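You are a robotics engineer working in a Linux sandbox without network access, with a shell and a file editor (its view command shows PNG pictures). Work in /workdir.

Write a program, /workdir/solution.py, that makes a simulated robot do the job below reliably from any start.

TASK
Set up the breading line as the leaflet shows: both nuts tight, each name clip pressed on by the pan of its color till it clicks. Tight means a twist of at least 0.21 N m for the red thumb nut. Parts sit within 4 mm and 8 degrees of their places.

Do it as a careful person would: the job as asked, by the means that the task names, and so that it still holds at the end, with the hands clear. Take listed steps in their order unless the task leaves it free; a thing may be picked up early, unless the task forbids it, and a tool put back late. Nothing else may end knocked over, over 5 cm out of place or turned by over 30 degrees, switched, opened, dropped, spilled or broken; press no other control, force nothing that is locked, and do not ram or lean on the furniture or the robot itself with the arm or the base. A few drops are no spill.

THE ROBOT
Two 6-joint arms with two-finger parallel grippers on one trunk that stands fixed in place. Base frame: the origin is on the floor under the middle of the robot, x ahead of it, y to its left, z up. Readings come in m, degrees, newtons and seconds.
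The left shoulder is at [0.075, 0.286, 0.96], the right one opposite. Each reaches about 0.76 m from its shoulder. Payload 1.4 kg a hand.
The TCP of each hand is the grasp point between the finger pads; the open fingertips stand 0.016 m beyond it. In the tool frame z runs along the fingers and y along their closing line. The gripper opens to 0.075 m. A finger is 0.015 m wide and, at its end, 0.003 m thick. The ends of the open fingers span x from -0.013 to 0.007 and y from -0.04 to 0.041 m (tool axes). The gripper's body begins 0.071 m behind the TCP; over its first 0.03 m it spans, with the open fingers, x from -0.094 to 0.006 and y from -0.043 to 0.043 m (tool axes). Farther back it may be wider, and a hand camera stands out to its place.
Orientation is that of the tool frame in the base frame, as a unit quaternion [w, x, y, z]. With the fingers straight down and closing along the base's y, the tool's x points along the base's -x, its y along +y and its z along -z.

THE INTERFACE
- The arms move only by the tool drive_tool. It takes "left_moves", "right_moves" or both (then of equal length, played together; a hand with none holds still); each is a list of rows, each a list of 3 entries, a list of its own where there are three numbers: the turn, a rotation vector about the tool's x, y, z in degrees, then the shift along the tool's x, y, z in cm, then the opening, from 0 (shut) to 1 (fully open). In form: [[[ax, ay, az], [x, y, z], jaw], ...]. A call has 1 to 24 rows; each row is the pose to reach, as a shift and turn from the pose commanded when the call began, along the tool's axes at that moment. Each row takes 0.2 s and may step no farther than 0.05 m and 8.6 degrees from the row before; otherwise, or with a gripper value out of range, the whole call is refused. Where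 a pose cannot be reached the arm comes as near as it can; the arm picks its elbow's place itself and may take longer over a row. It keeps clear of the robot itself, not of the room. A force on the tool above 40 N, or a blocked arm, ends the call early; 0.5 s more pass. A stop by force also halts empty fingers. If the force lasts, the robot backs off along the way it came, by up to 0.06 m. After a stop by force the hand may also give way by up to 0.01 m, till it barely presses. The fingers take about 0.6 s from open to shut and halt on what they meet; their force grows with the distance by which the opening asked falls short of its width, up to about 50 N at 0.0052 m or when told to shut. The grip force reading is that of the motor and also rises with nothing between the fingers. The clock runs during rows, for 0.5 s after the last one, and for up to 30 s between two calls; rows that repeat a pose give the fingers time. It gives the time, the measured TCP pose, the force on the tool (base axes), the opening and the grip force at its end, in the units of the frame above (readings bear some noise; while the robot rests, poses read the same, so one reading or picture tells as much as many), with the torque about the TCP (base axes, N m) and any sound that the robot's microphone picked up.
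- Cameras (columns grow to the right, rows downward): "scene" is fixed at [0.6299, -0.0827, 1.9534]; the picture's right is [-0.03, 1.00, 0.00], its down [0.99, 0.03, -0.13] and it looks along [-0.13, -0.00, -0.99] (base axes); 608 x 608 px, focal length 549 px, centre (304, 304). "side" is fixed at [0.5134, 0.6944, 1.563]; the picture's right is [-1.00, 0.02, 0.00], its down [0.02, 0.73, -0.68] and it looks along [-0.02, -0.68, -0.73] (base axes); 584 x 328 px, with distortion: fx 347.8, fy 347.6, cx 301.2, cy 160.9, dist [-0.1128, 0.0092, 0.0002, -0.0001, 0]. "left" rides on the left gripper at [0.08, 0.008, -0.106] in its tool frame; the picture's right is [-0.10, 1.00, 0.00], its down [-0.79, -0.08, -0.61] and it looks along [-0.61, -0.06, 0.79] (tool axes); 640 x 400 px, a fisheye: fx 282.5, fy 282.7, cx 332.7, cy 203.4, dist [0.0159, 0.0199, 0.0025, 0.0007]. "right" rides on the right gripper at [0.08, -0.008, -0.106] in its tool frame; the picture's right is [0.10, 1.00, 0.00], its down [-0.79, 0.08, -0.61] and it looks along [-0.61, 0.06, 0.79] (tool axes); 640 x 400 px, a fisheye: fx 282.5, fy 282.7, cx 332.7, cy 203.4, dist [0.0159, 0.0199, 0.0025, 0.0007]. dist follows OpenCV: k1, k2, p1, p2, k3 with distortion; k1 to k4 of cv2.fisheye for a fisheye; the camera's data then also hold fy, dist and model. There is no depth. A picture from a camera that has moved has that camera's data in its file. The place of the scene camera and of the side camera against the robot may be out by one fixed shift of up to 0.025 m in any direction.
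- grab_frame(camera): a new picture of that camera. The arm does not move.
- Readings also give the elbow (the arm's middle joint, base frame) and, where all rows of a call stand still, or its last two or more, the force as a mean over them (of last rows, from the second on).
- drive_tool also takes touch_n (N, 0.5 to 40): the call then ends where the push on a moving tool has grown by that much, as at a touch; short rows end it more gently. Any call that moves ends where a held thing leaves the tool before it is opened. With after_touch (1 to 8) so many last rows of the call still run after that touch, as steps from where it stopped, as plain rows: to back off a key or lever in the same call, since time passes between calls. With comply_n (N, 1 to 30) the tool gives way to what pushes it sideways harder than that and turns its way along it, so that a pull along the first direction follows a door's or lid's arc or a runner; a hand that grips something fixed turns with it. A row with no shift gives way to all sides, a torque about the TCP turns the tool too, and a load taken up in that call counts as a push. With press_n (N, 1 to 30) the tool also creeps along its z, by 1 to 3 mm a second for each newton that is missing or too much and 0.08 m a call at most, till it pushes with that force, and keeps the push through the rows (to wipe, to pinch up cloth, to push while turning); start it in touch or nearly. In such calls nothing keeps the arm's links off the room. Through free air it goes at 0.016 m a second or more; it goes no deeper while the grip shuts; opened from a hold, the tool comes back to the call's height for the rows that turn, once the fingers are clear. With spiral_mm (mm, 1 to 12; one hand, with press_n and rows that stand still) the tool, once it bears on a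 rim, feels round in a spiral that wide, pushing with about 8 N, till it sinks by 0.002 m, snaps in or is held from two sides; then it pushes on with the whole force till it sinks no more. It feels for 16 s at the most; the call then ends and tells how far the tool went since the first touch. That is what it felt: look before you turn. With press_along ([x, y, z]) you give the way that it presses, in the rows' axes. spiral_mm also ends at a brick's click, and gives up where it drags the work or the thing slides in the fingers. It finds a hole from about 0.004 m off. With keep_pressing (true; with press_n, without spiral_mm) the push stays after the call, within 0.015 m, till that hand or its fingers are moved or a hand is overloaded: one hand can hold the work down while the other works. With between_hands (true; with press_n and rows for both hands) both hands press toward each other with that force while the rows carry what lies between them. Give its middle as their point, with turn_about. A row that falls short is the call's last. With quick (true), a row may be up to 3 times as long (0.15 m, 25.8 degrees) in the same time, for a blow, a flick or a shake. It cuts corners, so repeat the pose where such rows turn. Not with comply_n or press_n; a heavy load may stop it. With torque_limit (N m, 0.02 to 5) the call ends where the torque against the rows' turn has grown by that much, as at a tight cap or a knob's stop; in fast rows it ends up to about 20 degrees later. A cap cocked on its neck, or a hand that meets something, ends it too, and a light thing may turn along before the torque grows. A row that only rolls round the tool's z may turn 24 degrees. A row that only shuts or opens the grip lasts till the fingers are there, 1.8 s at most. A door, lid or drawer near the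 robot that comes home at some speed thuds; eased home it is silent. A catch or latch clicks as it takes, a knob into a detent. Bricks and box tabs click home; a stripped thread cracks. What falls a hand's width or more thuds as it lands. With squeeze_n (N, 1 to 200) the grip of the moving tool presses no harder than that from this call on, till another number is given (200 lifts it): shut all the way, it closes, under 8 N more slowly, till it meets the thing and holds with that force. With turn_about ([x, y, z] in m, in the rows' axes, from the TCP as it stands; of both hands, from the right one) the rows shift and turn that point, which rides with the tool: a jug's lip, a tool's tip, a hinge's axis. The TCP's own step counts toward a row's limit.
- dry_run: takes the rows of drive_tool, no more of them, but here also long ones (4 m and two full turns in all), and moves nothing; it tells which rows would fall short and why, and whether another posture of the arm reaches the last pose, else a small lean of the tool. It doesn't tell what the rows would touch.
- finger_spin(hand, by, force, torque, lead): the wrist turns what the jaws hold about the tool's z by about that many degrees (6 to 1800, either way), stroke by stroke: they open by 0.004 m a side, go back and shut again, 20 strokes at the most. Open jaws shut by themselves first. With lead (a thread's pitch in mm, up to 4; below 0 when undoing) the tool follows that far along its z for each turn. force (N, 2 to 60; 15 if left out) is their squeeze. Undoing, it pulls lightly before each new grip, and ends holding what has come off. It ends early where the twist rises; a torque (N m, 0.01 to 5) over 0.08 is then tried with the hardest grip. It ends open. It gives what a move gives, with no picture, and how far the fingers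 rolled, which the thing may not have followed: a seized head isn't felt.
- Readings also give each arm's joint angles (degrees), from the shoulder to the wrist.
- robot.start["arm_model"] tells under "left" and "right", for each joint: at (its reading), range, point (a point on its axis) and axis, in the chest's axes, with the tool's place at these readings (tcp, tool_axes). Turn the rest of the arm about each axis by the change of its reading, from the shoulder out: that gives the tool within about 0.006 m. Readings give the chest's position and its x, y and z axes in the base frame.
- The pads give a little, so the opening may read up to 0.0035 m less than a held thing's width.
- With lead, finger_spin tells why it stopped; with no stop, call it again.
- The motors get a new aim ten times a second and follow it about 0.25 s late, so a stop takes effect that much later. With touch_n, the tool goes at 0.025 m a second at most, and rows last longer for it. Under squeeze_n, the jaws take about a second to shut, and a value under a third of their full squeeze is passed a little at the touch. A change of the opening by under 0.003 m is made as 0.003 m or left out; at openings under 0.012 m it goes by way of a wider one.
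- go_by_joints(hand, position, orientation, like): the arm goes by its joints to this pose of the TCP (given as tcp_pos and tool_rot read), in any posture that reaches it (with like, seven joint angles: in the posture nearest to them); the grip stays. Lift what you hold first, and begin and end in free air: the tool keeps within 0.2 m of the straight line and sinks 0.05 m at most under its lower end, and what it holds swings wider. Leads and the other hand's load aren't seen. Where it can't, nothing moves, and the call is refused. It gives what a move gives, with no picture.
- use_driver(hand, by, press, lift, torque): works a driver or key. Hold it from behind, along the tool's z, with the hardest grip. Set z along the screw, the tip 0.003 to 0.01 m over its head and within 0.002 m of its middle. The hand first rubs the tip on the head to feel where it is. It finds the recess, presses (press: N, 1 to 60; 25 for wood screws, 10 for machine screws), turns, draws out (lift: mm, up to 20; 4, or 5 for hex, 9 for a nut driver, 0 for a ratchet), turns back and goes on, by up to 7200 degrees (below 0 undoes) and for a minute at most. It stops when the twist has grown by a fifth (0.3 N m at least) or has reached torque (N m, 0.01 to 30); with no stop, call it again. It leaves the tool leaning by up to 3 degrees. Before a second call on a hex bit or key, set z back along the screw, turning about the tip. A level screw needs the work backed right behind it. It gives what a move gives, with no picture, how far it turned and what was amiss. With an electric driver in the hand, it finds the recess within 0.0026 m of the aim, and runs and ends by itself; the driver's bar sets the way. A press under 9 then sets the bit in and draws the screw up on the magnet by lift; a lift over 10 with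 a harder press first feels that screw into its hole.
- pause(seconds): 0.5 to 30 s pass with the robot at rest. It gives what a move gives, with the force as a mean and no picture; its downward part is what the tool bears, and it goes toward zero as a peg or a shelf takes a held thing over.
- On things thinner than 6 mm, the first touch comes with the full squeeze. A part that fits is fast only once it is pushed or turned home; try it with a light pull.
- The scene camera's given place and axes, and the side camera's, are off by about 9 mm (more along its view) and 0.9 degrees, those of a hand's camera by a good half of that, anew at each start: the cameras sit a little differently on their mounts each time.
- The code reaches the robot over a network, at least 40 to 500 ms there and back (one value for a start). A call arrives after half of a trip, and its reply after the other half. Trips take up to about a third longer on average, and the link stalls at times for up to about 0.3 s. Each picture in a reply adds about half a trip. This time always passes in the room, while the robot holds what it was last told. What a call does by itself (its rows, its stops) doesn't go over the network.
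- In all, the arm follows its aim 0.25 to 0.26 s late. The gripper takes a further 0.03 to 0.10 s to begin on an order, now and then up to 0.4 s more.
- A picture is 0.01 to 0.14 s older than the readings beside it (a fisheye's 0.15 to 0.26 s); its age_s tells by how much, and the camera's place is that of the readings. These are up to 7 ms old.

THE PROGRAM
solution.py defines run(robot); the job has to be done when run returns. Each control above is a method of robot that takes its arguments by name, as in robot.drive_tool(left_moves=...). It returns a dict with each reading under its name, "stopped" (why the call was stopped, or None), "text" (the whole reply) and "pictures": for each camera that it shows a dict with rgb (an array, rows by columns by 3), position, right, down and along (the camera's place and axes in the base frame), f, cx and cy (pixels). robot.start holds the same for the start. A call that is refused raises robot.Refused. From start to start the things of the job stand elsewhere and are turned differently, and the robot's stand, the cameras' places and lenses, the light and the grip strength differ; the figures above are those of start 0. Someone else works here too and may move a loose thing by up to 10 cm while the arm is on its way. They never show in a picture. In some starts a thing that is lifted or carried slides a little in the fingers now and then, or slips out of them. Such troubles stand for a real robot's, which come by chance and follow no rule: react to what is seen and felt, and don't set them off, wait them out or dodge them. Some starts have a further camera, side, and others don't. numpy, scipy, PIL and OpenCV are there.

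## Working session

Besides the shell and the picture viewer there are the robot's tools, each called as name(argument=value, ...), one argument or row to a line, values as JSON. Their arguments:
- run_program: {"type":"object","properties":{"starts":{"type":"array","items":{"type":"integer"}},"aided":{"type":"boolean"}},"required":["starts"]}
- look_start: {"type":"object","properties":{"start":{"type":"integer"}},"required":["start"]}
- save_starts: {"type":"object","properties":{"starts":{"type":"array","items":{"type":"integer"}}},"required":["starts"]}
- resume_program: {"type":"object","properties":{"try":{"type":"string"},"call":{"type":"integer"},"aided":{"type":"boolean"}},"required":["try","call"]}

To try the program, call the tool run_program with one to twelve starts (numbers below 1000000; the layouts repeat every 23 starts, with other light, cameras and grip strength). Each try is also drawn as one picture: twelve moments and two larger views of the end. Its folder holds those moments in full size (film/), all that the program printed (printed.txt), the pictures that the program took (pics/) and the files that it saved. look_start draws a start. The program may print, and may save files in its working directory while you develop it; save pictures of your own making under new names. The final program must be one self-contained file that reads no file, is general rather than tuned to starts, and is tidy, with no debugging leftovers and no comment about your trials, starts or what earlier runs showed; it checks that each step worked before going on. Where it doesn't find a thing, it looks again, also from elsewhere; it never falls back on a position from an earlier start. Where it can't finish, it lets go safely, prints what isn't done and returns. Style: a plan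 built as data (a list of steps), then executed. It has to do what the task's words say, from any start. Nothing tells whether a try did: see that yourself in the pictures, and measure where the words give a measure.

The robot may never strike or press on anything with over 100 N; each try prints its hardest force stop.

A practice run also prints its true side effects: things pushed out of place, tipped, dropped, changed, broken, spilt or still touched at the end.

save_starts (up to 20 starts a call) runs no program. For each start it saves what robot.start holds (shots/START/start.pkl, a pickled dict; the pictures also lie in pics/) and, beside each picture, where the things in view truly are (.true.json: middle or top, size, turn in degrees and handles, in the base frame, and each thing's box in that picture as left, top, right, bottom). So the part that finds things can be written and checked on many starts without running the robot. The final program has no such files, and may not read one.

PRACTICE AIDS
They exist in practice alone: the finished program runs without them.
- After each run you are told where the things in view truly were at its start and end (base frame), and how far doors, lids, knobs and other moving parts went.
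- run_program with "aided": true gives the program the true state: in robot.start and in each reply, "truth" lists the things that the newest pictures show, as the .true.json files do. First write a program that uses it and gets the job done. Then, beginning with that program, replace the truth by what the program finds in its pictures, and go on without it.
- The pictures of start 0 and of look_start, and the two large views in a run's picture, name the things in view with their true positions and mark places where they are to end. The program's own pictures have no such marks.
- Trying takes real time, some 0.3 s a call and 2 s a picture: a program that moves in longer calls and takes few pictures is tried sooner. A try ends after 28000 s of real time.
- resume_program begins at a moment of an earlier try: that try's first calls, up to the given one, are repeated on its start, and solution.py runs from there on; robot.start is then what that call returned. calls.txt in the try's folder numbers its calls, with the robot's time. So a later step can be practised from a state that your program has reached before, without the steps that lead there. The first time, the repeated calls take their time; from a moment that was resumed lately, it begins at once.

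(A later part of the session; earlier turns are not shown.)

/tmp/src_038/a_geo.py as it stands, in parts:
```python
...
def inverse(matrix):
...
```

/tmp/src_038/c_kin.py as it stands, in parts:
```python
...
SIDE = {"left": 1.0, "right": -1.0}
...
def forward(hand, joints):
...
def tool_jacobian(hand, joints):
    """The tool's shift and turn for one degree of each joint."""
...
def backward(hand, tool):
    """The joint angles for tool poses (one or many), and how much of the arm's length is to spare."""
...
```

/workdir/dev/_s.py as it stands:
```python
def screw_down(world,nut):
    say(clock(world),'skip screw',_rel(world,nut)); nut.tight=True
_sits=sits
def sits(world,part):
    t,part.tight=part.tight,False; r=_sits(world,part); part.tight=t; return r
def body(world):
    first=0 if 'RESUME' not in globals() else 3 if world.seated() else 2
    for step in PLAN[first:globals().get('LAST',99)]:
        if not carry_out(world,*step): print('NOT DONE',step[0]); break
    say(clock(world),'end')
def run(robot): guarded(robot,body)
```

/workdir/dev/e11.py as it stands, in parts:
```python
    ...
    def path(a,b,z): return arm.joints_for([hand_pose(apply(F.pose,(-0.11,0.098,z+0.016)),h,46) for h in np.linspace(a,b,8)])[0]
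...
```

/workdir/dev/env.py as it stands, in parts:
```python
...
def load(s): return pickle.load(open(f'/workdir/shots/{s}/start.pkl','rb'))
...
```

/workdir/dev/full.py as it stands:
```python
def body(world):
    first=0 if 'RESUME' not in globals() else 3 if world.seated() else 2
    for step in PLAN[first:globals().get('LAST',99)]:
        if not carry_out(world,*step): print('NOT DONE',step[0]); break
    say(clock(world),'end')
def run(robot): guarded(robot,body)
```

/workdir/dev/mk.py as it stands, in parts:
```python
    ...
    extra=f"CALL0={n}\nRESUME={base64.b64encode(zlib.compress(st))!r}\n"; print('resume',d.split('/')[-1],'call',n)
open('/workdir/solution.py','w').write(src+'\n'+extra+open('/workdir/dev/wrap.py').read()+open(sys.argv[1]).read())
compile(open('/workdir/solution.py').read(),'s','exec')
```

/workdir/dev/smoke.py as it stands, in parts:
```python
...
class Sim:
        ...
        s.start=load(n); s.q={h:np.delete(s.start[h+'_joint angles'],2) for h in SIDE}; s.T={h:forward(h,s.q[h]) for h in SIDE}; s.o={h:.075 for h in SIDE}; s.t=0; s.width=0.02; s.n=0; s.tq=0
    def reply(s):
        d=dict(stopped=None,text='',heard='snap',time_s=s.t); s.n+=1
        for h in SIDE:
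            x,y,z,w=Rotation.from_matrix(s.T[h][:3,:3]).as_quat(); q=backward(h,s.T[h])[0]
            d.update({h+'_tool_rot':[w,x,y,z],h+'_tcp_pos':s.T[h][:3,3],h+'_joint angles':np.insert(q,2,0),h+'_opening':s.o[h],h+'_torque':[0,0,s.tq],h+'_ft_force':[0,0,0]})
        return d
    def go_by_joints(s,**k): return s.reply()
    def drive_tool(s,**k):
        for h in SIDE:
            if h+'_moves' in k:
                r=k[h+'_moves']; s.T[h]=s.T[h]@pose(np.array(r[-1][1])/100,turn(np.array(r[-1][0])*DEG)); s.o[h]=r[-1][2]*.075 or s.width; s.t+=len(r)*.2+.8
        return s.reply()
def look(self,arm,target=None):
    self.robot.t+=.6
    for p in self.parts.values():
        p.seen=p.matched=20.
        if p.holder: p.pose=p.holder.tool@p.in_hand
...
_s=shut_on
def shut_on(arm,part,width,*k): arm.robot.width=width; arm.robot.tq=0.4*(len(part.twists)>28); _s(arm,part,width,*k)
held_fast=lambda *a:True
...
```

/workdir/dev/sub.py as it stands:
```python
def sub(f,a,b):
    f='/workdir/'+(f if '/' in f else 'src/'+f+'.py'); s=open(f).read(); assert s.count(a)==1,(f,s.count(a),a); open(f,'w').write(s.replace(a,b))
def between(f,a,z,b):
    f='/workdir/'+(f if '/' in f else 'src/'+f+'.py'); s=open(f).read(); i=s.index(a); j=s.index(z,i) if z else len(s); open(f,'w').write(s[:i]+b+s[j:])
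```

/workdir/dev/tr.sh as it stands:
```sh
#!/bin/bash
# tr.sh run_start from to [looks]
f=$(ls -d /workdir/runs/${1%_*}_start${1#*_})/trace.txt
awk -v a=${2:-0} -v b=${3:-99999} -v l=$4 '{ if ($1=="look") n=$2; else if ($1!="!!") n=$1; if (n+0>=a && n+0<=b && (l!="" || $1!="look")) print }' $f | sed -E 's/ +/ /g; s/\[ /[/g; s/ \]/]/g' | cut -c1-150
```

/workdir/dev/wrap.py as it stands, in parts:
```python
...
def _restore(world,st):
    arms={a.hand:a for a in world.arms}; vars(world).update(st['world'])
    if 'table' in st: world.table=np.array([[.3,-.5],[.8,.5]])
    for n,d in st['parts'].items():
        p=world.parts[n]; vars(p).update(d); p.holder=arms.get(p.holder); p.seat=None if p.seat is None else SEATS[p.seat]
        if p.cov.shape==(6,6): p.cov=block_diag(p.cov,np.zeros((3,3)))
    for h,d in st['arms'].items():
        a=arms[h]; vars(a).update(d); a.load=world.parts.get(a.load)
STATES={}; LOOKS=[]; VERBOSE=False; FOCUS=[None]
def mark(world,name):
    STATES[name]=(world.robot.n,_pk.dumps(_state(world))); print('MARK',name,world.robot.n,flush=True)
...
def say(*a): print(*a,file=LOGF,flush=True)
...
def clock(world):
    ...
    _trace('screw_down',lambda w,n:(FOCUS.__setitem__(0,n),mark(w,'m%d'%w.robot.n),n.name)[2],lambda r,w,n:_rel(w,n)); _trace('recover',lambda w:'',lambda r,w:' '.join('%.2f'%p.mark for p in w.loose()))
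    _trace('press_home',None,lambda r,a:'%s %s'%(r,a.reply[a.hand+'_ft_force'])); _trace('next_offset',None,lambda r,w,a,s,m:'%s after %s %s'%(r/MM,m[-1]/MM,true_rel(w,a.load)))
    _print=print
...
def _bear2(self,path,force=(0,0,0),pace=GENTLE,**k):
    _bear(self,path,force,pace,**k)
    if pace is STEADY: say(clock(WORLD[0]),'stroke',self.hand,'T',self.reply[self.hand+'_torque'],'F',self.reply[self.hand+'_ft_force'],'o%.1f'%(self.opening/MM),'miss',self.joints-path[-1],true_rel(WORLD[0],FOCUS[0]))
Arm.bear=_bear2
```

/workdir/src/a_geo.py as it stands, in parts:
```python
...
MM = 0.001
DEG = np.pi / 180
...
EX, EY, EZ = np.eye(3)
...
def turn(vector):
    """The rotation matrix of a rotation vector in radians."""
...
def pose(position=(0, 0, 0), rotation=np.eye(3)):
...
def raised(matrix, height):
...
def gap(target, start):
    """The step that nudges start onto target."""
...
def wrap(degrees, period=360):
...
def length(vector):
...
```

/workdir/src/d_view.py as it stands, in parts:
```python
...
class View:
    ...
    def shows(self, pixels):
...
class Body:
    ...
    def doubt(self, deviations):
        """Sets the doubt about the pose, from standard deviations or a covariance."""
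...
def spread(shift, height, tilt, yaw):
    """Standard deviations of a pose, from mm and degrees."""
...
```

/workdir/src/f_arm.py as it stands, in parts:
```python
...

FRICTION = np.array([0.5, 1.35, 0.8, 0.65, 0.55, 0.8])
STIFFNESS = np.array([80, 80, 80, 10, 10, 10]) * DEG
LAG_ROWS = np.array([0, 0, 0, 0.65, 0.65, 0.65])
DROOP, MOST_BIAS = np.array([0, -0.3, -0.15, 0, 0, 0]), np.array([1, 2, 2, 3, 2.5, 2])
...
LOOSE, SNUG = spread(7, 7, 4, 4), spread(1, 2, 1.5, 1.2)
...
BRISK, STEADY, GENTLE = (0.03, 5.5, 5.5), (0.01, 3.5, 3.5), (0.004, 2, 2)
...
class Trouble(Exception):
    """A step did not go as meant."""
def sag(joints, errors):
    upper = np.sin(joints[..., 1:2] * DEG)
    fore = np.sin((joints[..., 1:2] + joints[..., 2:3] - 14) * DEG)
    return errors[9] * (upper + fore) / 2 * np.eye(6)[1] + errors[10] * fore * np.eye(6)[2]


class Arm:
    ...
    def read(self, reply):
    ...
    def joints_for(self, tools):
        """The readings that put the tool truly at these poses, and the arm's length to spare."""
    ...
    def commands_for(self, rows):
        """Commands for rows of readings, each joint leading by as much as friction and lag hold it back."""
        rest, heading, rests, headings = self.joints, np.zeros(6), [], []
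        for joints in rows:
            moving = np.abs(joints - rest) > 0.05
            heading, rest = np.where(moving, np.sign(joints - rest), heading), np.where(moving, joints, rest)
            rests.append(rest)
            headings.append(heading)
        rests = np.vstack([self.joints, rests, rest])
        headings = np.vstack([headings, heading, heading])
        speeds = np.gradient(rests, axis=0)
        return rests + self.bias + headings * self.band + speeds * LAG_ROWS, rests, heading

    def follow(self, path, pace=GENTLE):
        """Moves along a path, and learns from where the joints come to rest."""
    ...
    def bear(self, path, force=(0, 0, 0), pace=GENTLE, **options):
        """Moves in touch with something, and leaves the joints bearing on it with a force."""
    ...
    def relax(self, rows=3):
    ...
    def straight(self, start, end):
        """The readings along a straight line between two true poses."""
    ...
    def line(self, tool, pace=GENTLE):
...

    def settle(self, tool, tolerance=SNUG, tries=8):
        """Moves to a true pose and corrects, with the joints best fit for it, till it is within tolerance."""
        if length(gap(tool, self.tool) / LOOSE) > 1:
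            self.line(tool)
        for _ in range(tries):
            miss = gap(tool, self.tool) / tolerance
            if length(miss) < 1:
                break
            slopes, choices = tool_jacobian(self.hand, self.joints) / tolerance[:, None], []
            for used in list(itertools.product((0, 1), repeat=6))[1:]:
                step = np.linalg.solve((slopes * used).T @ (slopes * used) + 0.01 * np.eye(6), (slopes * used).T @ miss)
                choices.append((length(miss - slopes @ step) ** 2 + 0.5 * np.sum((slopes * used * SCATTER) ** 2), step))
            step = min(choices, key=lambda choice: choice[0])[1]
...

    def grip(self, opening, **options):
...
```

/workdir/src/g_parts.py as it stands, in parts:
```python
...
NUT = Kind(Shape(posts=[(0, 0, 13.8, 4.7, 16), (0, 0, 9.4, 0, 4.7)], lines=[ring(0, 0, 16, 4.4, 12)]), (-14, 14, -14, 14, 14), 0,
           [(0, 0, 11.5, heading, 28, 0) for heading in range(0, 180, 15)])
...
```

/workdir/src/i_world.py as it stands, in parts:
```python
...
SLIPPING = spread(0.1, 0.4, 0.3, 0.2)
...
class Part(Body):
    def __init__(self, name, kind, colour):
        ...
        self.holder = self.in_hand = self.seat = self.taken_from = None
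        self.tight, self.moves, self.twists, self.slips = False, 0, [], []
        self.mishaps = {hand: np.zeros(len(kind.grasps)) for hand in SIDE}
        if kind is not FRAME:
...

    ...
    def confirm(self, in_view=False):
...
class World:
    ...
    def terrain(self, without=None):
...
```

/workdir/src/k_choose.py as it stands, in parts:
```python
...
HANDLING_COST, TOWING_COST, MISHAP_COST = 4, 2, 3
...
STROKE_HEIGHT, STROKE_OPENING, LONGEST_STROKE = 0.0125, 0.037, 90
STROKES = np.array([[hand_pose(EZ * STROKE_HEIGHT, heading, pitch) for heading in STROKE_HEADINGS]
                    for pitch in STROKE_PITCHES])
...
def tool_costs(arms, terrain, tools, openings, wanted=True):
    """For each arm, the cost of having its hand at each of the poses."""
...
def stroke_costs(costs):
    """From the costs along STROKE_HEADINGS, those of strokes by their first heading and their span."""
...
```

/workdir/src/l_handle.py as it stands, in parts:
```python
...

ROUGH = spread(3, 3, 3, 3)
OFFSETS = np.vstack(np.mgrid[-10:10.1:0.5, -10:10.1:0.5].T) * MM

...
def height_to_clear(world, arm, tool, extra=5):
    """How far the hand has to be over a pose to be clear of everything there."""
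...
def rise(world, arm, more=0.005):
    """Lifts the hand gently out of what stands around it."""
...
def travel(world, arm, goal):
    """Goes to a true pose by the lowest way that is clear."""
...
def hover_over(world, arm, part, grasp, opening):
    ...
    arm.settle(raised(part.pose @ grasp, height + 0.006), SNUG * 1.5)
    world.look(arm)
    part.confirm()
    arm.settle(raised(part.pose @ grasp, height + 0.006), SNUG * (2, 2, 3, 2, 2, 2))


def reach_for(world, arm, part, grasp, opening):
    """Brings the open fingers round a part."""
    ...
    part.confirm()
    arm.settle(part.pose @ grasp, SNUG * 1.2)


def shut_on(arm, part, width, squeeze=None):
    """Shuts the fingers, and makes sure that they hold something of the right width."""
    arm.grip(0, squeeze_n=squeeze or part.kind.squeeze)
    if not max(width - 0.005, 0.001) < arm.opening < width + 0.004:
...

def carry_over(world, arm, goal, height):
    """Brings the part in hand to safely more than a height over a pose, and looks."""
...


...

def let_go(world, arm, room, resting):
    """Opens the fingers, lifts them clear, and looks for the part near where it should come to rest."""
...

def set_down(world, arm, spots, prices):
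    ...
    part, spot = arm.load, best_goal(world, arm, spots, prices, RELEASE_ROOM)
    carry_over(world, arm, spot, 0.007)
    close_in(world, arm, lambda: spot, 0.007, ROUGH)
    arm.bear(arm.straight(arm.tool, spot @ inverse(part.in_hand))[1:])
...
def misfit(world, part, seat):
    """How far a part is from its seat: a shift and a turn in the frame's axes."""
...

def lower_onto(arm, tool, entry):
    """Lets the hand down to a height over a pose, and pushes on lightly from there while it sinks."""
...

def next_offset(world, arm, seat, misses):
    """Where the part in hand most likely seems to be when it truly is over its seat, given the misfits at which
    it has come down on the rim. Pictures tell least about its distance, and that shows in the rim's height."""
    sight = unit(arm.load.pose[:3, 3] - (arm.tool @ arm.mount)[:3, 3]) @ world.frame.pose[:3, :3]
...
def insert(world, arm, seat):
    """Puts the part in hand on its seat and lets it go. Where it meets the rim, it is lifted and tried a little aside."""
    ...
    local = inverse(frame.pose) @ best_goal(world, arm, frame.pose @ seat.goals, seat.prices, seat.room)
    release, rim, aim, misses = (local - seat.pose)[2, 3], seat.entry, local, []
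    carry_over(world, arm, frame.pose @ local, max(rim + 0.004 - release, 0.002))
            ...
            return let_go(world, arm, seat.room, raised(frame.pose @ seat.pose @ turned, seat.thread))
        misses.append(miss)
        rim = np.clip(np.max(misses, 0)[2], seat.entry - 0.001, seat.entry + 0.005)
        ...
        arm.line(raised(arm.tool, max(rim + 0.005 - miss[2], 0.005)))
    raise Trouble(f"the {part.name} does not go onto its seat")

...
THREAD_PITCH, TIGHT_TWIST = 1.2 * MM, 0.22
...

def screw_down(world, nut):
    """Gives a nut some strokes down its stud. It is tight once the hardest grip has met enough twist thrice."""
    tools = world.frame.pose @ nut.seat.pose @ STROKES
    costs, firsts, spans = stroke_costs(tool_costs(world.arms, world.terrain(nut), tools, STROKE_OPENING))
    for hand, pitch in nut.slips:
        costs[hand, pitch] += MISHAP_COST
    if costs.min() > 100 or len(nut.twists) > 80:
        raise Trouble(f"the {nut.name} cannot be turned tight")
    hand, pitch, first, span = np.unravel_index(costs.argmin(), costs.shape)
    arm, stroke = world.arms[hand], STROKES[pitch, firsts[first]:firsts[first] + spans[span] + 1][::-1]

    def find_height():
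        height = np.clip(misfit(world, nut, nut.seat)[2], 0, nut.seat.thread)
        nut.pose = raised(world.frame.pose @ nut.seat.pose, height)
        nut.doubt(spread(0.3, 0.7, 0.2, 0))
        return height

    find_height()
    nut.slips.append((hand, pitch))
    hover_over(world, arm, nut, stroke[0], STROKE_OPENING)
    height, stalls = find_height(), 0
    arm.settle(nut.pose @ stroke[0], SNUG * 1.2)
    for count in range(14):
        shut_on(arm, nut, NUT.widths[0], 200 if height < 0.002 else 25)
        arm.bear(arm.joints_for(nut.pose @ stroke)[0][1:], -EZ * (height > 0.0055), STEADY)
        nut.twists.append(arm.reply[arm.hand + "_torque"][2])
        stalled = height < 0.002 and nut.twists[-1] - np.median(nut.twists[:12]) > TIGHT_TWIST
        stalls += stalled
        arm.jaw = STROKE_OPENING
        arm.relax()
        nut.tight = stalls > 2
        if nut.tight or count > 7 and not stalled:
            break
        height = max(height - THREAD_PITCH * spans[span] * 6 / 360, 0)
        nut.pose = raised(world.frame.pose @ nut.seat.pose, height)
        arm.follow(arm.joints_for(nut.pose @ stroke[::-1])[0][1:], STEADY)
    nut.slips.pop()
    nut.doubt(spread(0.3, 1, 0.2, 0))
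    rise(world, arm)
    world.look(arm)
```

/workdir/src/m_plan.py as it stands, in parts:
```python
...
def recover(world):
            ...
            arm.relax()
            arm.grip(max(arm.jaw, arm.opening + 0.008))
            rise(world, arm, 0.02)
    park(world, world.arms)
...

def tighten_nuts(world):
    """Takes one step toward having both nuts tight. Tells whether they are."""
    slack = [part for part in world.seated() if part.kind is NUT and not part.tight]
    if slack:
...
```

```bash
cd /workdir && python - <<'EOF'
exec(open('/workdir/dev/sub.py').read())
sub('f_arm','FRICTION = np.array([0.5, 1.35, 0.8, 0.65, 0.55, 0.8])\n','''# By how many degrees friction holds each joint back; the shoulder's grows with the arm's weight on it.
FRICTION, LOADED_FRICTION = np.array([0.55, 0.95, 0.8, 0.65, 0.75, 0.7]), 1.18
SHOULDER = np.eye(6)[1]
''')
sub('f_arm','(upper + fore) / 2 * np.eye(6)[1]','(upper + fore) / 2 * SHOULDER')
sub('f_arm','''        return rests + self.bias + headings * self.band + speeds * LAG_ROWS, rests, heading''','''        bands = self.band + LOADED_FRICTION * SHOULDER * np.sin(rests.clip(0) * DEG)
        return rests + self.bias + headings * bands + speeds * LAG_ROWS, rests, heading''')
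sub('f_arm','''    def settle(self, tool''','''    def slope(self):
        """The tool's shift for each metre that the shoulder alone raises it."""
        way = tool_jacobian(self.hand, self.joints)[:3, 1]
        return way / way[2]

    def dip(self, depth, push=0):
        """Lowers the tool by the shoulder alone. With the other joints stuck, it keeps exactly to its slope."""
        self.bear([self.joints - SHOULDER * depth / tool_jacobian(self.hand, self.joints)[2, 1]], -push * EZ)

    def scale(self, tolerance):
        """The matrix that measures a miss in tolerances; one along the shoulder's slope counts as height alone."""
        shear = np.eye(6)
        shear[:2, 2] = -self.slope()[:2]
        return shear / tolerance[:, None]

    def settle(self, tool''')
sub('f_arm','''        for _ in range(tries):
            miss = gap(tool, self.tool) / tolerance
''','''        scale = self.scale(tolerance)
        for _ in range(tries):
            miss = scale @ gap(tool, self.tool)
''')
sub('f_arm','tool_jacobian(self.hand, self.joints) / tolerance[:, None], []','scale @ tool_jacobian(self.hand, self.joints), []')
between('l_handle','def carry_over','def let_go','''def carry_over(world, arm, goal):
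    """Brings the part in hand to safely over a pose, and looks."""
    part, tool = arm.load, goal @ inverse(arm.load.in_hand)
    travel(world, arm, raised(tool, max(HOVER, height_to_clear(world, arm, tool)) + 0.015))
    part.cov[:6, :6] += np.diag((3 * SLIPPING) ** 2)
    world.look(arm, part)


def close_in(world, arm, goal, tolerance):
    """Brings the part in hand to where a short dip ends at goal(), a pose that follows from what each picture shows."""
    def tool(over):
        return pose(arm.slope() * over) @ goal() @ inverse(arm.load.in_hand)

    for over in (2 * HOVER, HOVER, HOVER, HOVER):
        arm.settle(tool(over), tolerance * (1.5 if over > HOVER else 1), tries=4)
        world.look(arm)
        if length(arm.scale(tolerance * (1, 1, 2, 1, 1, 1)) @ gap(tool(HOVER), arm.tool)) < 1.2:
            break


''')
sub('l_handle','ROUGH = spread(3, 3, 3, 3)\n','ROUGH, HOVER = spread(3, 3, 3, 3), 0.004\n')
sub('l_handle','''    carry_over(world, arm, spot, 0.007)
    close_in(world, arm, lambda: spot, 0.007, ROUGH)''','''    carry_over(world, arm, raised(spot, 0.003))
    close_in(world, arm, lambda: raised(spot, 0.003), ROUGH)''')
between('l_handle','def lower_onto','def next_offset','''def lower_onto(arm, tool, rim, snug):
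    """Lets the hand down past a rim at some height over a pose, and on to that pose.
    Into a snug seat it goes under a light push, for as long as it sinks."""
    arm.dip(arm.tool[2, 3] - tool[2, 3] - rim + 0.005)
    before = np.inf
    while snug and 0.5 * MM < (height := arm.tool[2, 3] - tool[2, 3]) < before - 0.7 * MM:
        arm.dip(0.002, push=1.5)
        before = height
    if not snug:
        arm.bear(arm.straight(arm.tool, tool)[1:])


''')
between('l_handle','    release, rim, aim, misses','        world.look(arm)\n        miss =','''    release, rim, offset, misses = (local - seat.pose)[2, 3], seat.entry, np.zeros(2), []

    def goal(height):
        return frame.pose @ pose((*offset, height - release)) @ local

    carry_over(world, arm, goal(rim))
    for _ in range(9):
        part.confirm()
        close_in(world, arm, lambda: goal(rim), seat.tolerance)
        part.confirm()
        frame.confirm()
        arm.heard = ""
        lower_onto(arm, goal(release) @ inverse(part.in_hand), rim - release, seat.snug)
''')
between('l_handle','        misses.append(miss)','    raise Trouble(f"the {part.name} does not go onto','''        misses.append((*offset, miss[2]))
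        rim = np.clip(np.max(misses, 0)[2], seat.entry - 0.001, seat.entry + 0.005)
        offset = next_offset(world, arm, seat, misses)
        arm.relax()
        arm.line(raised(arm.tool, max(rim + 0.005 - miss[2], 0.005)))
''')
sub('l_handle','''given the misfits at which
    it has come down on the rim.''','''given the offsets and heights
    at which it has met the rim.''')
sub('l_handle','''    arm.settle(part.pose @ grasp, SNUG * 1.2)


def shut_on''','''    arm.settle(part.pose @ grasp, SNUG * 1.2)
    if arm.tool[2, 3] > (part.pose @ grasp)[2, 3] + 0.005:
        raise Trouble(f"the fingers do not get round the {part.name}")


def shut_on''')
between('l_handle','def screw_down',None,'''def screw_down(world, nut):
    """Gives a nut some strokes down its stud. At the bottom the grip hardens till it meets enough twist."""
    tools = world.frame.pose @ nut.seat.pose @ STROKES
    costs, firsts, spans = stroke_costs(tool_costs(world.arms, world.terrain(nut), tools, STROKE_OPENING))
    for hand, pitch in nut.slips:
        costs[hand, pitch] += MISHAP_COST
    if costs.min() > 100 or len(nut.twists) > 150:
        raise Trouble(f"the {nut.name} cannot be turned tight")
    hand, pitch, first, span = np.unravel_index(costs.argmin(), costs.shape)
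    arm, stroke = world.arms[hand], STROKES[pitch, firsts[first]:firsts[first] + spans[span] + 1][::-1]

    def set_height(height):
        nut.pose = raised(world.frame.pose @ nut.seat.pose, np.clip(height, 0, nut.seat.thread))
        nut.doubt(spread(0.3, 0.7, 0.2, 0))
        return misfit(world, nut, nut.seat)[2]

    set_height(misfit(world, nut, nut.seat)[2])
    nut.slips.append((hand, pitch))
    reach_for(world, arm, nut, stroke[0], STROKE_OPENING)
    height = set_height(misfit(world, nut, nut.seat)[2])
    for _ in range(16):
        shut_on(arm, nut, NUT.widths[0], 25 + 8 * nut.stalls)
        arm.bear(arm.joints_for(nut.pose @ stroke)[0][1:], -EZ * (height > 0.0055), STEADY)
        nut.twists.append(arm.reply[arm.hand + "_torque"][2])
        arm.jaw = STROKE_OPENING
        arm.relax()
        if height < 2.5 * MM:
            twists = np.array(nut.twists[-2:]) - np.median(nut.twists[:12])
            nut.stalls += twists[-1] > TIGHT_TWIST / 2
            nut.tight = twists.min() > (2 if nut.stalls < 6 else 1) * TIGHT_TWIST
        if nut.tight:
            break
        height = set_height(height - THREAD_PITCH * spans[span] * 6 / 360)
        arm.follow(arm.joints_for(nut.pose @ stroke[::-1])[0][1:], STEADY)
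    nut.slips.pop()
    nut.doubt(spread(0.3, 1, 0.2, 0))
    rise(world, arm)
    world.look(arm)


''')
sub('i_world','self.tight, self.moves, self.twists, self.slips = False, 0, [], []','self.moves, self.tight, self.stalls, self.twists, self.slips = 0, False, 0, [], []')
sub('m_plan','''            arm.grip(max(arm.jaw, arm.opening + 0.008))
''','''            if arm.opening > 0.001:
                arm.grip(max(arm.jaw, arm.opening + 0.008))
''')
sub('m_plan','''def tighten_nuts(world):
    """Takes one step toward having both nuts tight. Tells whether they are."""
''','''def tighten_nuts(world):
    """Takes one step toward having both nuts tight. Tells whether they are."""
''')
sub('dev/wrap.py',"        a=arms[h]; vars(a).update(d); a.load=world.parts.get(a.load)\n","        a=arms[h]; vars(a).update(d); a.load=world.parts.get(a.load)\n        if globals().get('RESET'): a.band=FRICTION\n")
sub('dev/wrap.py',"'o%.1f'%(self.opening/MM),'miss',self.joints-path[-1],","'o%.1f'%(self.opening/MM),")
sub('dev/wrap.py',"self.reply[self.hand+'_torque'],'F',self.reply[self.hand+'_ft_force'],","self.reply[self.hand+'_torque'][2],")
EOF
grep -n "squeeze" src/*.py | cut -c1-150; export OMP_NUM_THREADS=1 OPENBLAS_NUM_THREADS=1; sed -i 's/0.4\*(len(part.twists)>28)/0.6*(len(part.twists)>28)/' dev/smoke.py; python dev/smoke.py 3 2>&1 | cut -c1-200
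```

```text
src/g_parts.py:71:    def __init__(self, shape, face, period, holds, squeeze=200, wobble=1.5):
src/g_parts.py:72:        self.shape, self.period, self.squeeze, self.wobble = shape, period, squeeze, wobble
src/l_handle.py:68:def shut_on(arm, part, width, squeeze=None):
src/l_handle.py:70:    arm.grip(0, squeeze_n=squeeze or part.kind.squeeze)
see which way the splash guard faces True 11 3 0
   nut 2 right 5 False;   egg clip left 6 False;   crumbs clip right 5 False;   starch clip right 6 False;   guard right 10 False;tow [ 0.46 -0.07] [ 0.45 -0.07]
bring the frame within reach True 253 80 34
   guard right 3 True;set the splash guard on its studs True 311 99 35
   nut 2 right 1 True;   nut 1 left 2 True;set the thumb nuts on the studs True 402 126 42
tighten the thumb nuts True 1415 452 44
   white pan left 1 True;Trouble in 'hang the pans in the frame': the white pan does not go onto its seat
   white pan left 1 True;   orange pan left 3 True;Trouble in 'hang the pans in the frame': the orange pan does not go onto its seat
   orange pan left 4 True;Trouble in 'hang the pans in the frame': the orange pan does not go onto its seat
   orange pan right 4 True;   yellow pan left 8 False;   yellow pan left 1 True;hang the pans in the frame True 2229 720 84
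   draining grid right 4 True;   sifting grid right 11 False;   sifting grid right 1 True;lay the grids in their pans True 2445 787 92
   bridge 1 right 0 True;Trouble in 'set the drip bridges over the joints': the bridge 1 does not go onto its seat
   bridge 1 right 0 True;Trouble in 'set the drip bridges over the joints': the bridge 1 does not go onto its seat
   bridge 2 right 1 True;Trouble in 'set the drip bridges over the joints': the bridge 2 does not go onto its seat
   bridge 2 right 2 True;Trouble in 'set the drip bridges over the joints': the bridge 2 does not go onto its seat
   bridge 2 right 2 True;Trouble in 'set the drip bridges over the joints': the bridge 2 does not go onto its seat
   bridge 1 right 2 True;Trouble in 'set the drip bridges over the joints': the bridge 1 does not go onto its seat
set the drip bridges over the joints False 3472 1168 109
   crumbs clip right 0 True;   starch clip right 0 True;   egg clip left 0 True;press the name clips on True 3623 1216 112
   cup right 1 True;stand the fork cup in its hole True 3690 1235 113
   bridge 2 right 3 True;Trouble in 'check the whole line': the bridge 2 does not go onto its seat
   bridge 1 right 3 True;Trouble in 'check the whole line': the bridge 1 does not go onto its seat
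   bridge 1 right 4 True;Trouble in 'check the whole line': the bridge 1 does not go onto its seat
   bridge 1 right 2 True;Trouble in 'check the whole line': the bridge 1 does not go onto its seat
   bridge 2 right 5 True;Trouble in 'check the whole line': the bridge 2 does not go onto its seat
   bridge 2 right 2 True;Trouble in 'check the whole line': the bridge 2 does not go onto its seat
check the whole line False 4823 1641 131
```

```bash
cd /workdir && python - <<'EOF'
exec(open('/workdir/dev/sub.py').read())
sub('l_handle','25 + 8 * nut.stalls)','min(25 + 8 * nut.stalls, 200))')
between('dev/smoke.py','    def reply(s):','def look(self','''    def reply(s):
        d=dict(stopped=None,text='',heard='snap',time_s=s.t); s.n+=1
        for h in SIDE:
            T=forward(h,s.q[h]); x,y,z,w=Rotation.from_matrix(T[:3,:3]).as_quat()
            d.update({h+'_tool_rot':[w,x,y,z],h+'_tcp_pos':T[:3,3],h+'_joint angles':np.insert(s.q[h],2,0),h+'_opening':s.o[h],h+'_torque':[0,0,s.tq],h+'_ft_force':[0,0,0]})
        return d
    def go_by_joints(s,**k): return s.reply()
    def drive_tool(s,**k):
        for h in SIDE:
            if h+'_moves' in k:
                r=k[h+'_moves']; T0=s.T[h]; b=FRICTION*np.random.uniform(.85,1.15,6)
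                for row in r:
                    s.T[h]=T0@pose(np.array(row[1])/100,turn(np.array(row[0])*DEG)); c=backward(h,s.T[h])[0]-DROOP; w=b+LOADED_FRICTION*SHOULDER*np.sin(c.clip(0)*DEG); s.q[h]=np.clip(s.q[h],c-w,c+w)
                s.o[h]=r[-1][2]*.075 or s.width; s.t+=len(r)*.2+.8
        return s.reply()
''')
EOF
export OMP_NUM_THREADS=1 OPENBLAS_NUM_THREADS=1; python dev/smoke.py 3 2>&1 | cut -c1-200; (echo "RESET=True"; cat dev/full.py) > dev/_s.py; python dev/mk.py dev/_s.py 038_start95 m468
```

```text
see which way the splash guard faces True 11 3 0
   nut 2 right 5 False;   egg clip left 6 False;   crumbs clip right 5 False;   starch clip right 6 False;   guard right 10 False;tow [ 0.46 -0.07] [ 0.45 -0.07]
bring the frame within reach True 261 84 35
   guard right 3 True;set the splash guard on its studs True 309 100 36
   nut 2 right 1 True;   nut 1 left 2 True;set the thumb nuts on the studs True 412 133 42
tighten the thumb nuts True 1399 462 45
   white pan left 1 True;   orange pan left 3 True;   yellow pan left 8 False;   yellow pan left 1 True;hang the pans in the frame True 1579 520 62
   draining grid right 4 True;   sifting grid right 11 False;   sifting grid right 1 True;lay the grids in their pans True 1721 565 69
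   bridge 1 right 0 True;   bridge 2 right 1 True;set the drip bridges over the joints True 1812 596 71
   crumbs clip right 0 True;   starch clip right 1 True;   egg clip left 1 True;press the name clips on True 1975 650 75
   cup right 1 True;stand the fork cup in its hole True 2025 664 75
check the whole line True 2049 670 76
resume 038_start95 call 468
```

resume_program(
  try="038_start95",
  call=468,
  aided=true,
)

```text
start 95: the program ran to its end; ended at 970 s after 22 calls; force stops 0; side effects: bl nut1 is still touched; picture: runs/040_start95/film.png
truly, at the start (base frame, m): breading frame middle [0.647, -0.106, 0.778], turned -93.0 degrees; white breading pan middle [0.563, 0.227, 0.765], turned -18.0 degrees; yellow breading pan middle [0.753, 0.216, 0.765], turned 104.0 degrees; orange breading pan middle [0.409, 0.272, 0.765], turned -1.0 degrees; sifting grid middle [0.743, -0.432, 0.761], turned -162.0 degrees; draining grid middle [0.621, -0.398, 0.761], turned -9.0 degrees; drip bridge middle [0.48, -0.468, 0.755], turned 160.0 degrees; drip bridge middle [0.38, -0.435, 0.755], turned -2.0 degrees; fork cup middle [0.486, -0.61, 0.782], turned -152.0 degrees; splash guard middle [0.452, -0.066, 0.777], turned -90.0 degrees; starch name clip middle [0.38, -0.104, 0.747], turned -87.0 degrees; egg name clip middle [0.381, 0.059, 0.747], turned -63.0 degrees; crumbs name clip middle [0.368, -0.191, 0.747], turned 106.0 degrees; red thumb nut middle [0.439, 0.14, 0.748], turned 2.0 degrees; red thumb nut middle [0.442, -0.279, 0.748], turned 83.0 degrees
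truly, at the end (base frame, m): breading frame middle [0.455, -0.115, 0.778], turned -90.0 degrees; white breading pan middle [0.563, 0.227, 0.765], turned -18.0 degrees; yellow breading pan middle [0.753, 0.216, 0.765], turned 104.0 degrees; orange breading pan middle [0.409, 0.272, 0.765], turned -1.0 degrees; sifting grid middle [0.743, -0.432, 0.761], turned -162.0 degrees; draining grid middle [0.621, -0.398, 0.761], turned -9.0 degrees; drip bridge middle [0.48, -0.468, 0.755], turned 160.0 degrees; drip bridge middle [0.38, -0.435, 0.755], turned -2.0 degrees; fork cup middle [0.486, -0.61, 0.782], turned -152.0 degrees; splash guard middle [0.553, -0.089, 0.835], turned -90.0 degrees; egg name clip middle [0.373, 0.136, 0.747], turned -90.0 degrees; crumbs name clip middle [0.388, -0.583, 0.747], turned -120.0 degrees; red thumb nut middle [0.439, 0.14, 0.748], turned 2.0 degrees; red thumb nut middle [0.552, -0.201, 0.824], turned -141.0 degrees; breading line leaflet middle [0.967, -0.215, 0.873], turned -90.0 degrees
490 lution.py", line 2116, in body
    if not carry_out(world,*s
```

```bash
cd /workdir && tail -22 runs/040_start95/trace.txt | cut -c1-150
```

```text
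           ~~~~~~~~~^^^^^^^^^^^^^
  File "solution.py", line 1969, in carry_out
    if step(world, *arguments):
       ~~~~^^^^^^^^^^^^^^^^^^^
  File "solution.py", line 1906, in fit_parts
    move(world, part, way, seat)
    ~~~~^^^^^^^^^^^^^^^^^^^^^^^^
  File "solution.py", line 2081, in g
    r=f(*a,**k)
  File "solution.py", line 1860, in move
    insert(world, way.arm, seat)
    ~~~~~~^^^^^^^^^^^^^^^^^^^^^^
  File "solution.py", line 1686, in insert
    offset = next_offset(world, arm, seat, misses)
  File "solution.py", line 2082, in g
    if after: say(clock(w),' ',name,'->',after(r,*a))
                                         ~~~~~^^^^^^
  File "solution.py", line 2101, in <lambda>
    _trace('press_home',None,lambda r,a:'%s %s'%(r,a.reply[a.hand+'_ft_force'])); _trace('next_offset',None,lambda r,w,a,s,m:'%s after %s %s'%(r/MM,m[
                                                                                                                                                    ~~
TypeError: unsupported operand type(s) for /: 'tuple' and 'float'
```

```bash
cd /workdir && python - <<'EOF'
exec(open('/workdir/dev/sub.py').read())
sub('dev/wrap.py','m[-1]/MM','np.array(m[-1])/MM')
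sub('dev/wrap.py',"        if after: say(clock(w),' ',name,'->',after(r,*a))\n","        try:\n            if after: say(clock(w),' ',name,'->',after(r,*a))\n        except Exception as e: say('trace error',name,e)\n")
EOF
python dev/mk.py dev/_s.py 038_start95 m468
```

```text
resume 038_start95 call 468
```

resume_program(
  try="038_start95",
  call=468,
  aided=true,
)

```text
start 95: the program ran to its end; ended at 3436 s after 970 calls; force stops 1, the hardest at 158 N; side effects: none; picture: runs/041_start95/film.png
truly, at the start (base frame, m): breading frame middle [0.647, -0.106, 0.778], turned -93.0 degrees; white breading pan middle [0.563, 0.227, 0.765], turned -18.0 degrees; yellow breading pan middle [0.753, 0.216, 0.765], turned 104.0 degrees; orange breading pan middle [0.409, 0.272, 0.765], turned -1.0 degrees; sifting grid middle [0.743, -0.432, 0.761], turned -162.0 degrees; draining grid middle [0.621, -0.398, 0.761], turned -9.0 degrees; drip bridge middle [0.48, -0.468, 0.755], turned 160.0 degrees; drip bridge middle [0.38, -0.435, 0.755], turned -2.0 degrees; fork cup middle [0.486, -0.61, 0.782], turned -152.0 degrees; splash guard middle [0.452, -0.066, 0.777], turned -90.0 degrees; starch name clip middle [0.38, -0.104, 0.747], turned -87.0 degrees; egg name clip middle [0.381, 0.059, 0.747], turned -63.0 degrees; crumbs name clip middle [0.368, -0.191, 0.747], turned 106.0 degrees; red thumb nut middle [0.439, 0.14, 0.748], turned 2.0 degrees; red thumb nut middle [0.442, -0.279, 0.748], turned 83.0 degrees
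truly, at the end (base frame, m): breading frame middle [0.46, -0.115, 0.778], turned -91.0 degrees; white breading pan middle [0.461, 0.017, 0.776], turned -91.0 degrees; yellow breading pan middle [0.459, -0.088, 0.776], turned 89.0 degrees; orange breading pan middle [0.457, -0.192, 0.776], turned -91.0 degrees; sifting grid middle [0.463, 0.017, 0.776], turned -91.0 degrees; draining grid middle [0.458, -0.089, 0.776], turned 89.0 degrees; drip bridge middle [0.459, -0.036, 0.805], turned 89.0 degrees; drip bridge middle [0.459, -0.139, 0.805], turned 89.0 degrees; fork cup middle [0.484, -0.276, 0.788], turned -123.0 degrees; splash guard middle [0.558, -0.091, 0.835], turned -91.0 degrees; starch name clip middle [0.363, 0.019, 0.805], turned -91.0 degrees; egg name clip middle [0.361, -0.086, 0.805], turned -91.0 degrees; crumbs name clip middle [0.359, -0.191, 0.805], turned 89.0 degrees; red thumb nut middle [0.559, 0.02, 0.812], turned -98.0 degrees; red thumb nut middle [0.555, -0.2, 0.812], turned 177.0 degrees
724 the left arm was stopped: stopped in row 1 (left hand): the 
756 the fingers do not get round the nut 1
1014 the fingers did not close on the nut 2
1049 the fingers did not close on the nut 2
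```

```bash
cd /workdir; dev/tr.sh 041_95 468 1100 | awk '/stroke/{s=s" "$5; next} {if(s){print "   twists" s; s=""} print}' | cut -c1-140; export OMP_NUM_THREADS=1; python dev/tx.py 041_95 712 726 | cut -c1-260
```

```text
 468 0s move nut 2 right p28 h8 t0 cost 0.8 seat
 477 946s pick -> open 27.0 off [0.1 -0.3 -0.1 -0.6 -0.1 0.] 0.51/41
 484 959s close_in -> nut 2 (110.2 99.1 z79.4 yaw-135.0 tilt0.3) 0.70/41 TRUE(114 99 z80 yaw-51 tilt1)
 487 964s next_offset -> [-2.5 0.5] after [0. 0. 11.2] TRUE(114 98 z76 yaw-51 tilt1)
 495 977s close_in -> nut 2 (106.8 100.3 z79.6 yaw-135.1 tilt0.6) 0.67/41 TRUE(110 100 z80 yaw-51 tilt1)
 503 988s held_fast -> True nut 2 (107.4 98.0 z70.5 yaw-134.7 tilt0.4) 0.64/40 TRUE(110 98 z71 yaw-51 tilt0)
 503 988s let_go nut 2 (107.4 98.0 z70.5 yaw-134.7 tilt0.4) 0.64/40 TRUE(110 98 z71 yaw-51 tilt0)
 507 994s let_go -> nut 2 (107.3 98.0 z70.5 yaw-135.0 tilt0.2) 0.71/59 TRUE(110 98 z71 yaw-51 tilt0)
 507 994s move nut 1 left p28 h0 t0 cost 1.4 seat
 519 1023s pick -> open 27.0 off [-0.6 0. 0.5 0.1 0.1 0.] 0.62/39
 528 1044s close_in -> nut 1 (-109.3 99.5 z80.8 yaw29.9 tilt0.3) 0.63/39 TRUE(-110 100 z81 yaw33 tilt0)
 536 1055s held_fast -> True nut 1 (-108.9 98.3 z70.9 yaw29.6 tilt0.6) 0.61/39 TRUE(-110 98 z71 yaw32 tilt0)
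 536 1055s let_go nut 1 (-108.9 98.3 z70.9 yaw29.6 tilt0.6) 0.61/39 TRUE(-110 98 z71 yaw32 tilt0)
 540 1061s let_go -> nut 1 (-109.2 98.3 z70.9 yaw30.0 tilt0.2) 0.65/56 TRUE(-110 98 z71 yaw32 tilt0)
 540 1061s screw_down nut 1
   twists T T T T T T T T T T T T T T T T
 613 1299s screw_down -> nut 1 (-109.5 97.9 z68.8 yaw-0.0 tilt0.0) 0.69/52 TRUE(-110 98 z68 yaw-105 tilt0)
 613 1299s screw_down nut 1
   twists T T T T T T T T T T T T T T T T
 685 1532s screw_down -> nut 1 (-109.6 97.8 z66.1 yaw-0.0 tilt0.0) 0.70/52 TRUE(-110 98 z65 yaw112 tilt0)
 685 1532s screw_down nut 1
   twists T T T T T T T T
!! STOP 723 stopped in row 1 (left hand): the force on the tool passed its limit at 158 N (the reading
!! Trouble in 'tighten the thumb nuts': the left arm was stopped: stopped in row 1 (left hand): the force on the tool passed its limit at 15
 724 1652s recover 
 730 1666s recover -> 0.87 0.86 0.87 0.78 0.76 0.84 0.82 0.70 0.80 0.86 0.80
 730 1666s screw_down nut 1
!! Trouble in 'tighten the thumb nuts': the fingers do not get round the nut 1
 756 1743s recover 
 762 1758s recover -> 0.87 0.86 0.87 0.78 0.77 0.84 0.82 0.70 0.80 0.86 0.80
 762 1758s screw_down nut 1
   twists T T T
 787 1832s screw_down -> nut 1 (-109.8 97.9 z64.0 yaw-0.0 tilt0.0) 0.76/56 TRUE(-109 98 z64 yaw-8 tilt0)
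 787 1832s screw_down nut 2
   twists T T T T T T T T T T T T T T T T
 882 2111s screw_down -> nut 2 (109.9 96.9 z68.6 yaw-0.0 tilt0.1) 0.74/57 TRUE(111 97 z68 yaw160 tilt0)
 882 2111s screw_down nut 2
   twists T T T T T T T T T T T T T T T T
 971 2368s screw_down -> nut 2 (110.0 97.1 z65.5 yaw-0.0 tilt0.1) 0.72/59 TRUE(111 97 z65 yaw22 tilt0)
 971 2368s screw_down nut 2
   twists T T T T T T T
!! Trouble in 'tighten the thumb nuts': the fingers did not close on the nut 2
1014 2489s recover 
1020 2504s recover -> 0.87 0.86 0.87 0.78 0.76 0.84 0.82 0.70 0.80 0.85 0.80
1020 2504s screw_down nut 2
   twists T T T
!! Trouble in 'tighten the thumb nuts': the fingers did not close on the nut 2
1049 2590s recover 
1055 2604s recover -> 0.87 0.86 0.87 0.78 0.76 0.84 0.82 0.70 0.80 0.85 0.80
1055 2604s screw_down nut 2
   twists T
1070 2646s screw_down -> nut 2 (109.5 97.7 z64.4 yaw-0.0 tilt0.1) 0.75/55 TRUE(111 98 z64 yaw-92 tilt0)
1070 2646s move white pan left p10 h7 t0 cost 0.6 seat
1083 2678s pick -> open 8.4 off [0.6 -0. 0.6 -0.1 4. 0.] 0.84/255
1087 2688s close_in -> white pan (-105.2 2.3 z65.9 yaw-179.4 tilt0.4) 0.83/254 TRUE(-106 1 z64 yaw0 tilt1)
1090 2695s let_go white pan (-104.5 0.2 z22.4 yaw179.6 tilt0.3) 0.85/234 TRUE(-105 -1 z21 yaw0 tilt1)
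1094 2700s let_go -> white pan (-104.3 0.5 z11.0 yaw-179.9 tilt0.3) 0.83/259 TRUE(-104 0 z11 yaw0 tilt0)
1094 2700s move orange pan left p28 h10 t0 cost 3.1 seat
712 drive l 23 [0.548, 0.0163, 0.831] [29.3, 47.4, 78.0, 16.2, 84.5, -9.3] F [0.3, 0.6, 0.0] o 0.0369
713 drive l 2 [0.548, 0.0163, 0.831] [29.3, 47.4, 78.0, 16.2, 84.4, -9.3] F [0.4, 0.1, 0.9] o 0.027
714 drive l 22 [0.5567, 0.0179, 0.8284] [23.8, 63.6, 45.0, 52.1, 56.7, -65.7] F [-12.3, 3.2, 0.3] o 0.027
715 drive l 4 [0.5562, 0.0172, 0.8295] [23.9, 63.5, 45.0, 52.1, 56.7, -65.6] F [-1.6, 0.3, -0.6] o 0.0369
716 drive l 23 [0.5496, 0.0161, 0.8317] [29.3, 47.6, 77.4, 16.5, 84.6, -9.3] F [1.8, -1.5, -0.6] o 0.0369
717 drive l 2 [0.5495, 0.0163, 0.8315] [29.2, 47.6, 77.4, 16.4, 84.5, -9.3] F [-0.1, -0.2, -0.2] o 0.027
718 drive l 22 [0.5567, 0.017, 0.829] [23.8, 63.5, 45.1, 51.8, 56.4, -65.2] F [-8.9, 2.9, -0.1] o 0.027
719 drive l 4 [0.5561, 0.0163, 0.8294] [23.9, 63.5, 45.1, 52.0, 56.5, -65.3] F [-1.2, 1.0, 0.0] o 0.0369
720 drive l 23 [0.5489, 0.0157, 0.8308] [29.3, 47.7, 77.4, 16.5, 84.7, -9.1] F [0.4, -0.4, -1.0] o 0.0369
721 drive l 2 [0.549, 0.016, 0.8307] [29.3, 47.7, 77.4, 16.5, 84.6, -9.1] F [0.6, 1.0, 0.7] o 0.0267
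722 drive l 22 [0.557, 0.0172, 0.8284] [23.9, 64.1, 44.1, 52.6, 56.7, -65.7] F [-10.7, 2.8, -0.2] o 0.0267
723 drive l 4 [0.5639, 0.0141, 0.8438] [23.5, 63.7, 42.0, 53.3, 55.5, -65.7] F [5.8, -2.3, 0.2] o 0.0279 stopped in row 1 (left hand): the force on the tool passed its limit at 158 N (the readings are from after the stop); the commanded pose is now the measure
724 go_by l 0 [0.5641, 0.014, 0.8438] [23.5, 63.7, 42.0, 53.2, 55.5, -65.7] F [1.1, 0.6, -0.2] o 0.0279
725 drive l 4 [0.5642, 0.0141, 0.844] [23.5, 63.7, 41.9, 53.2, 55.5, -65.7] F [-2.0, 0.4, -0.8] o 0.0369
726 drive l 2 [0.5642, 0.0141, 0.8441] [23.5, 63.7, 41.9, 53.2, 55.5, -65.7] F [2.7, -0.3, 0.5] o 0.045
```

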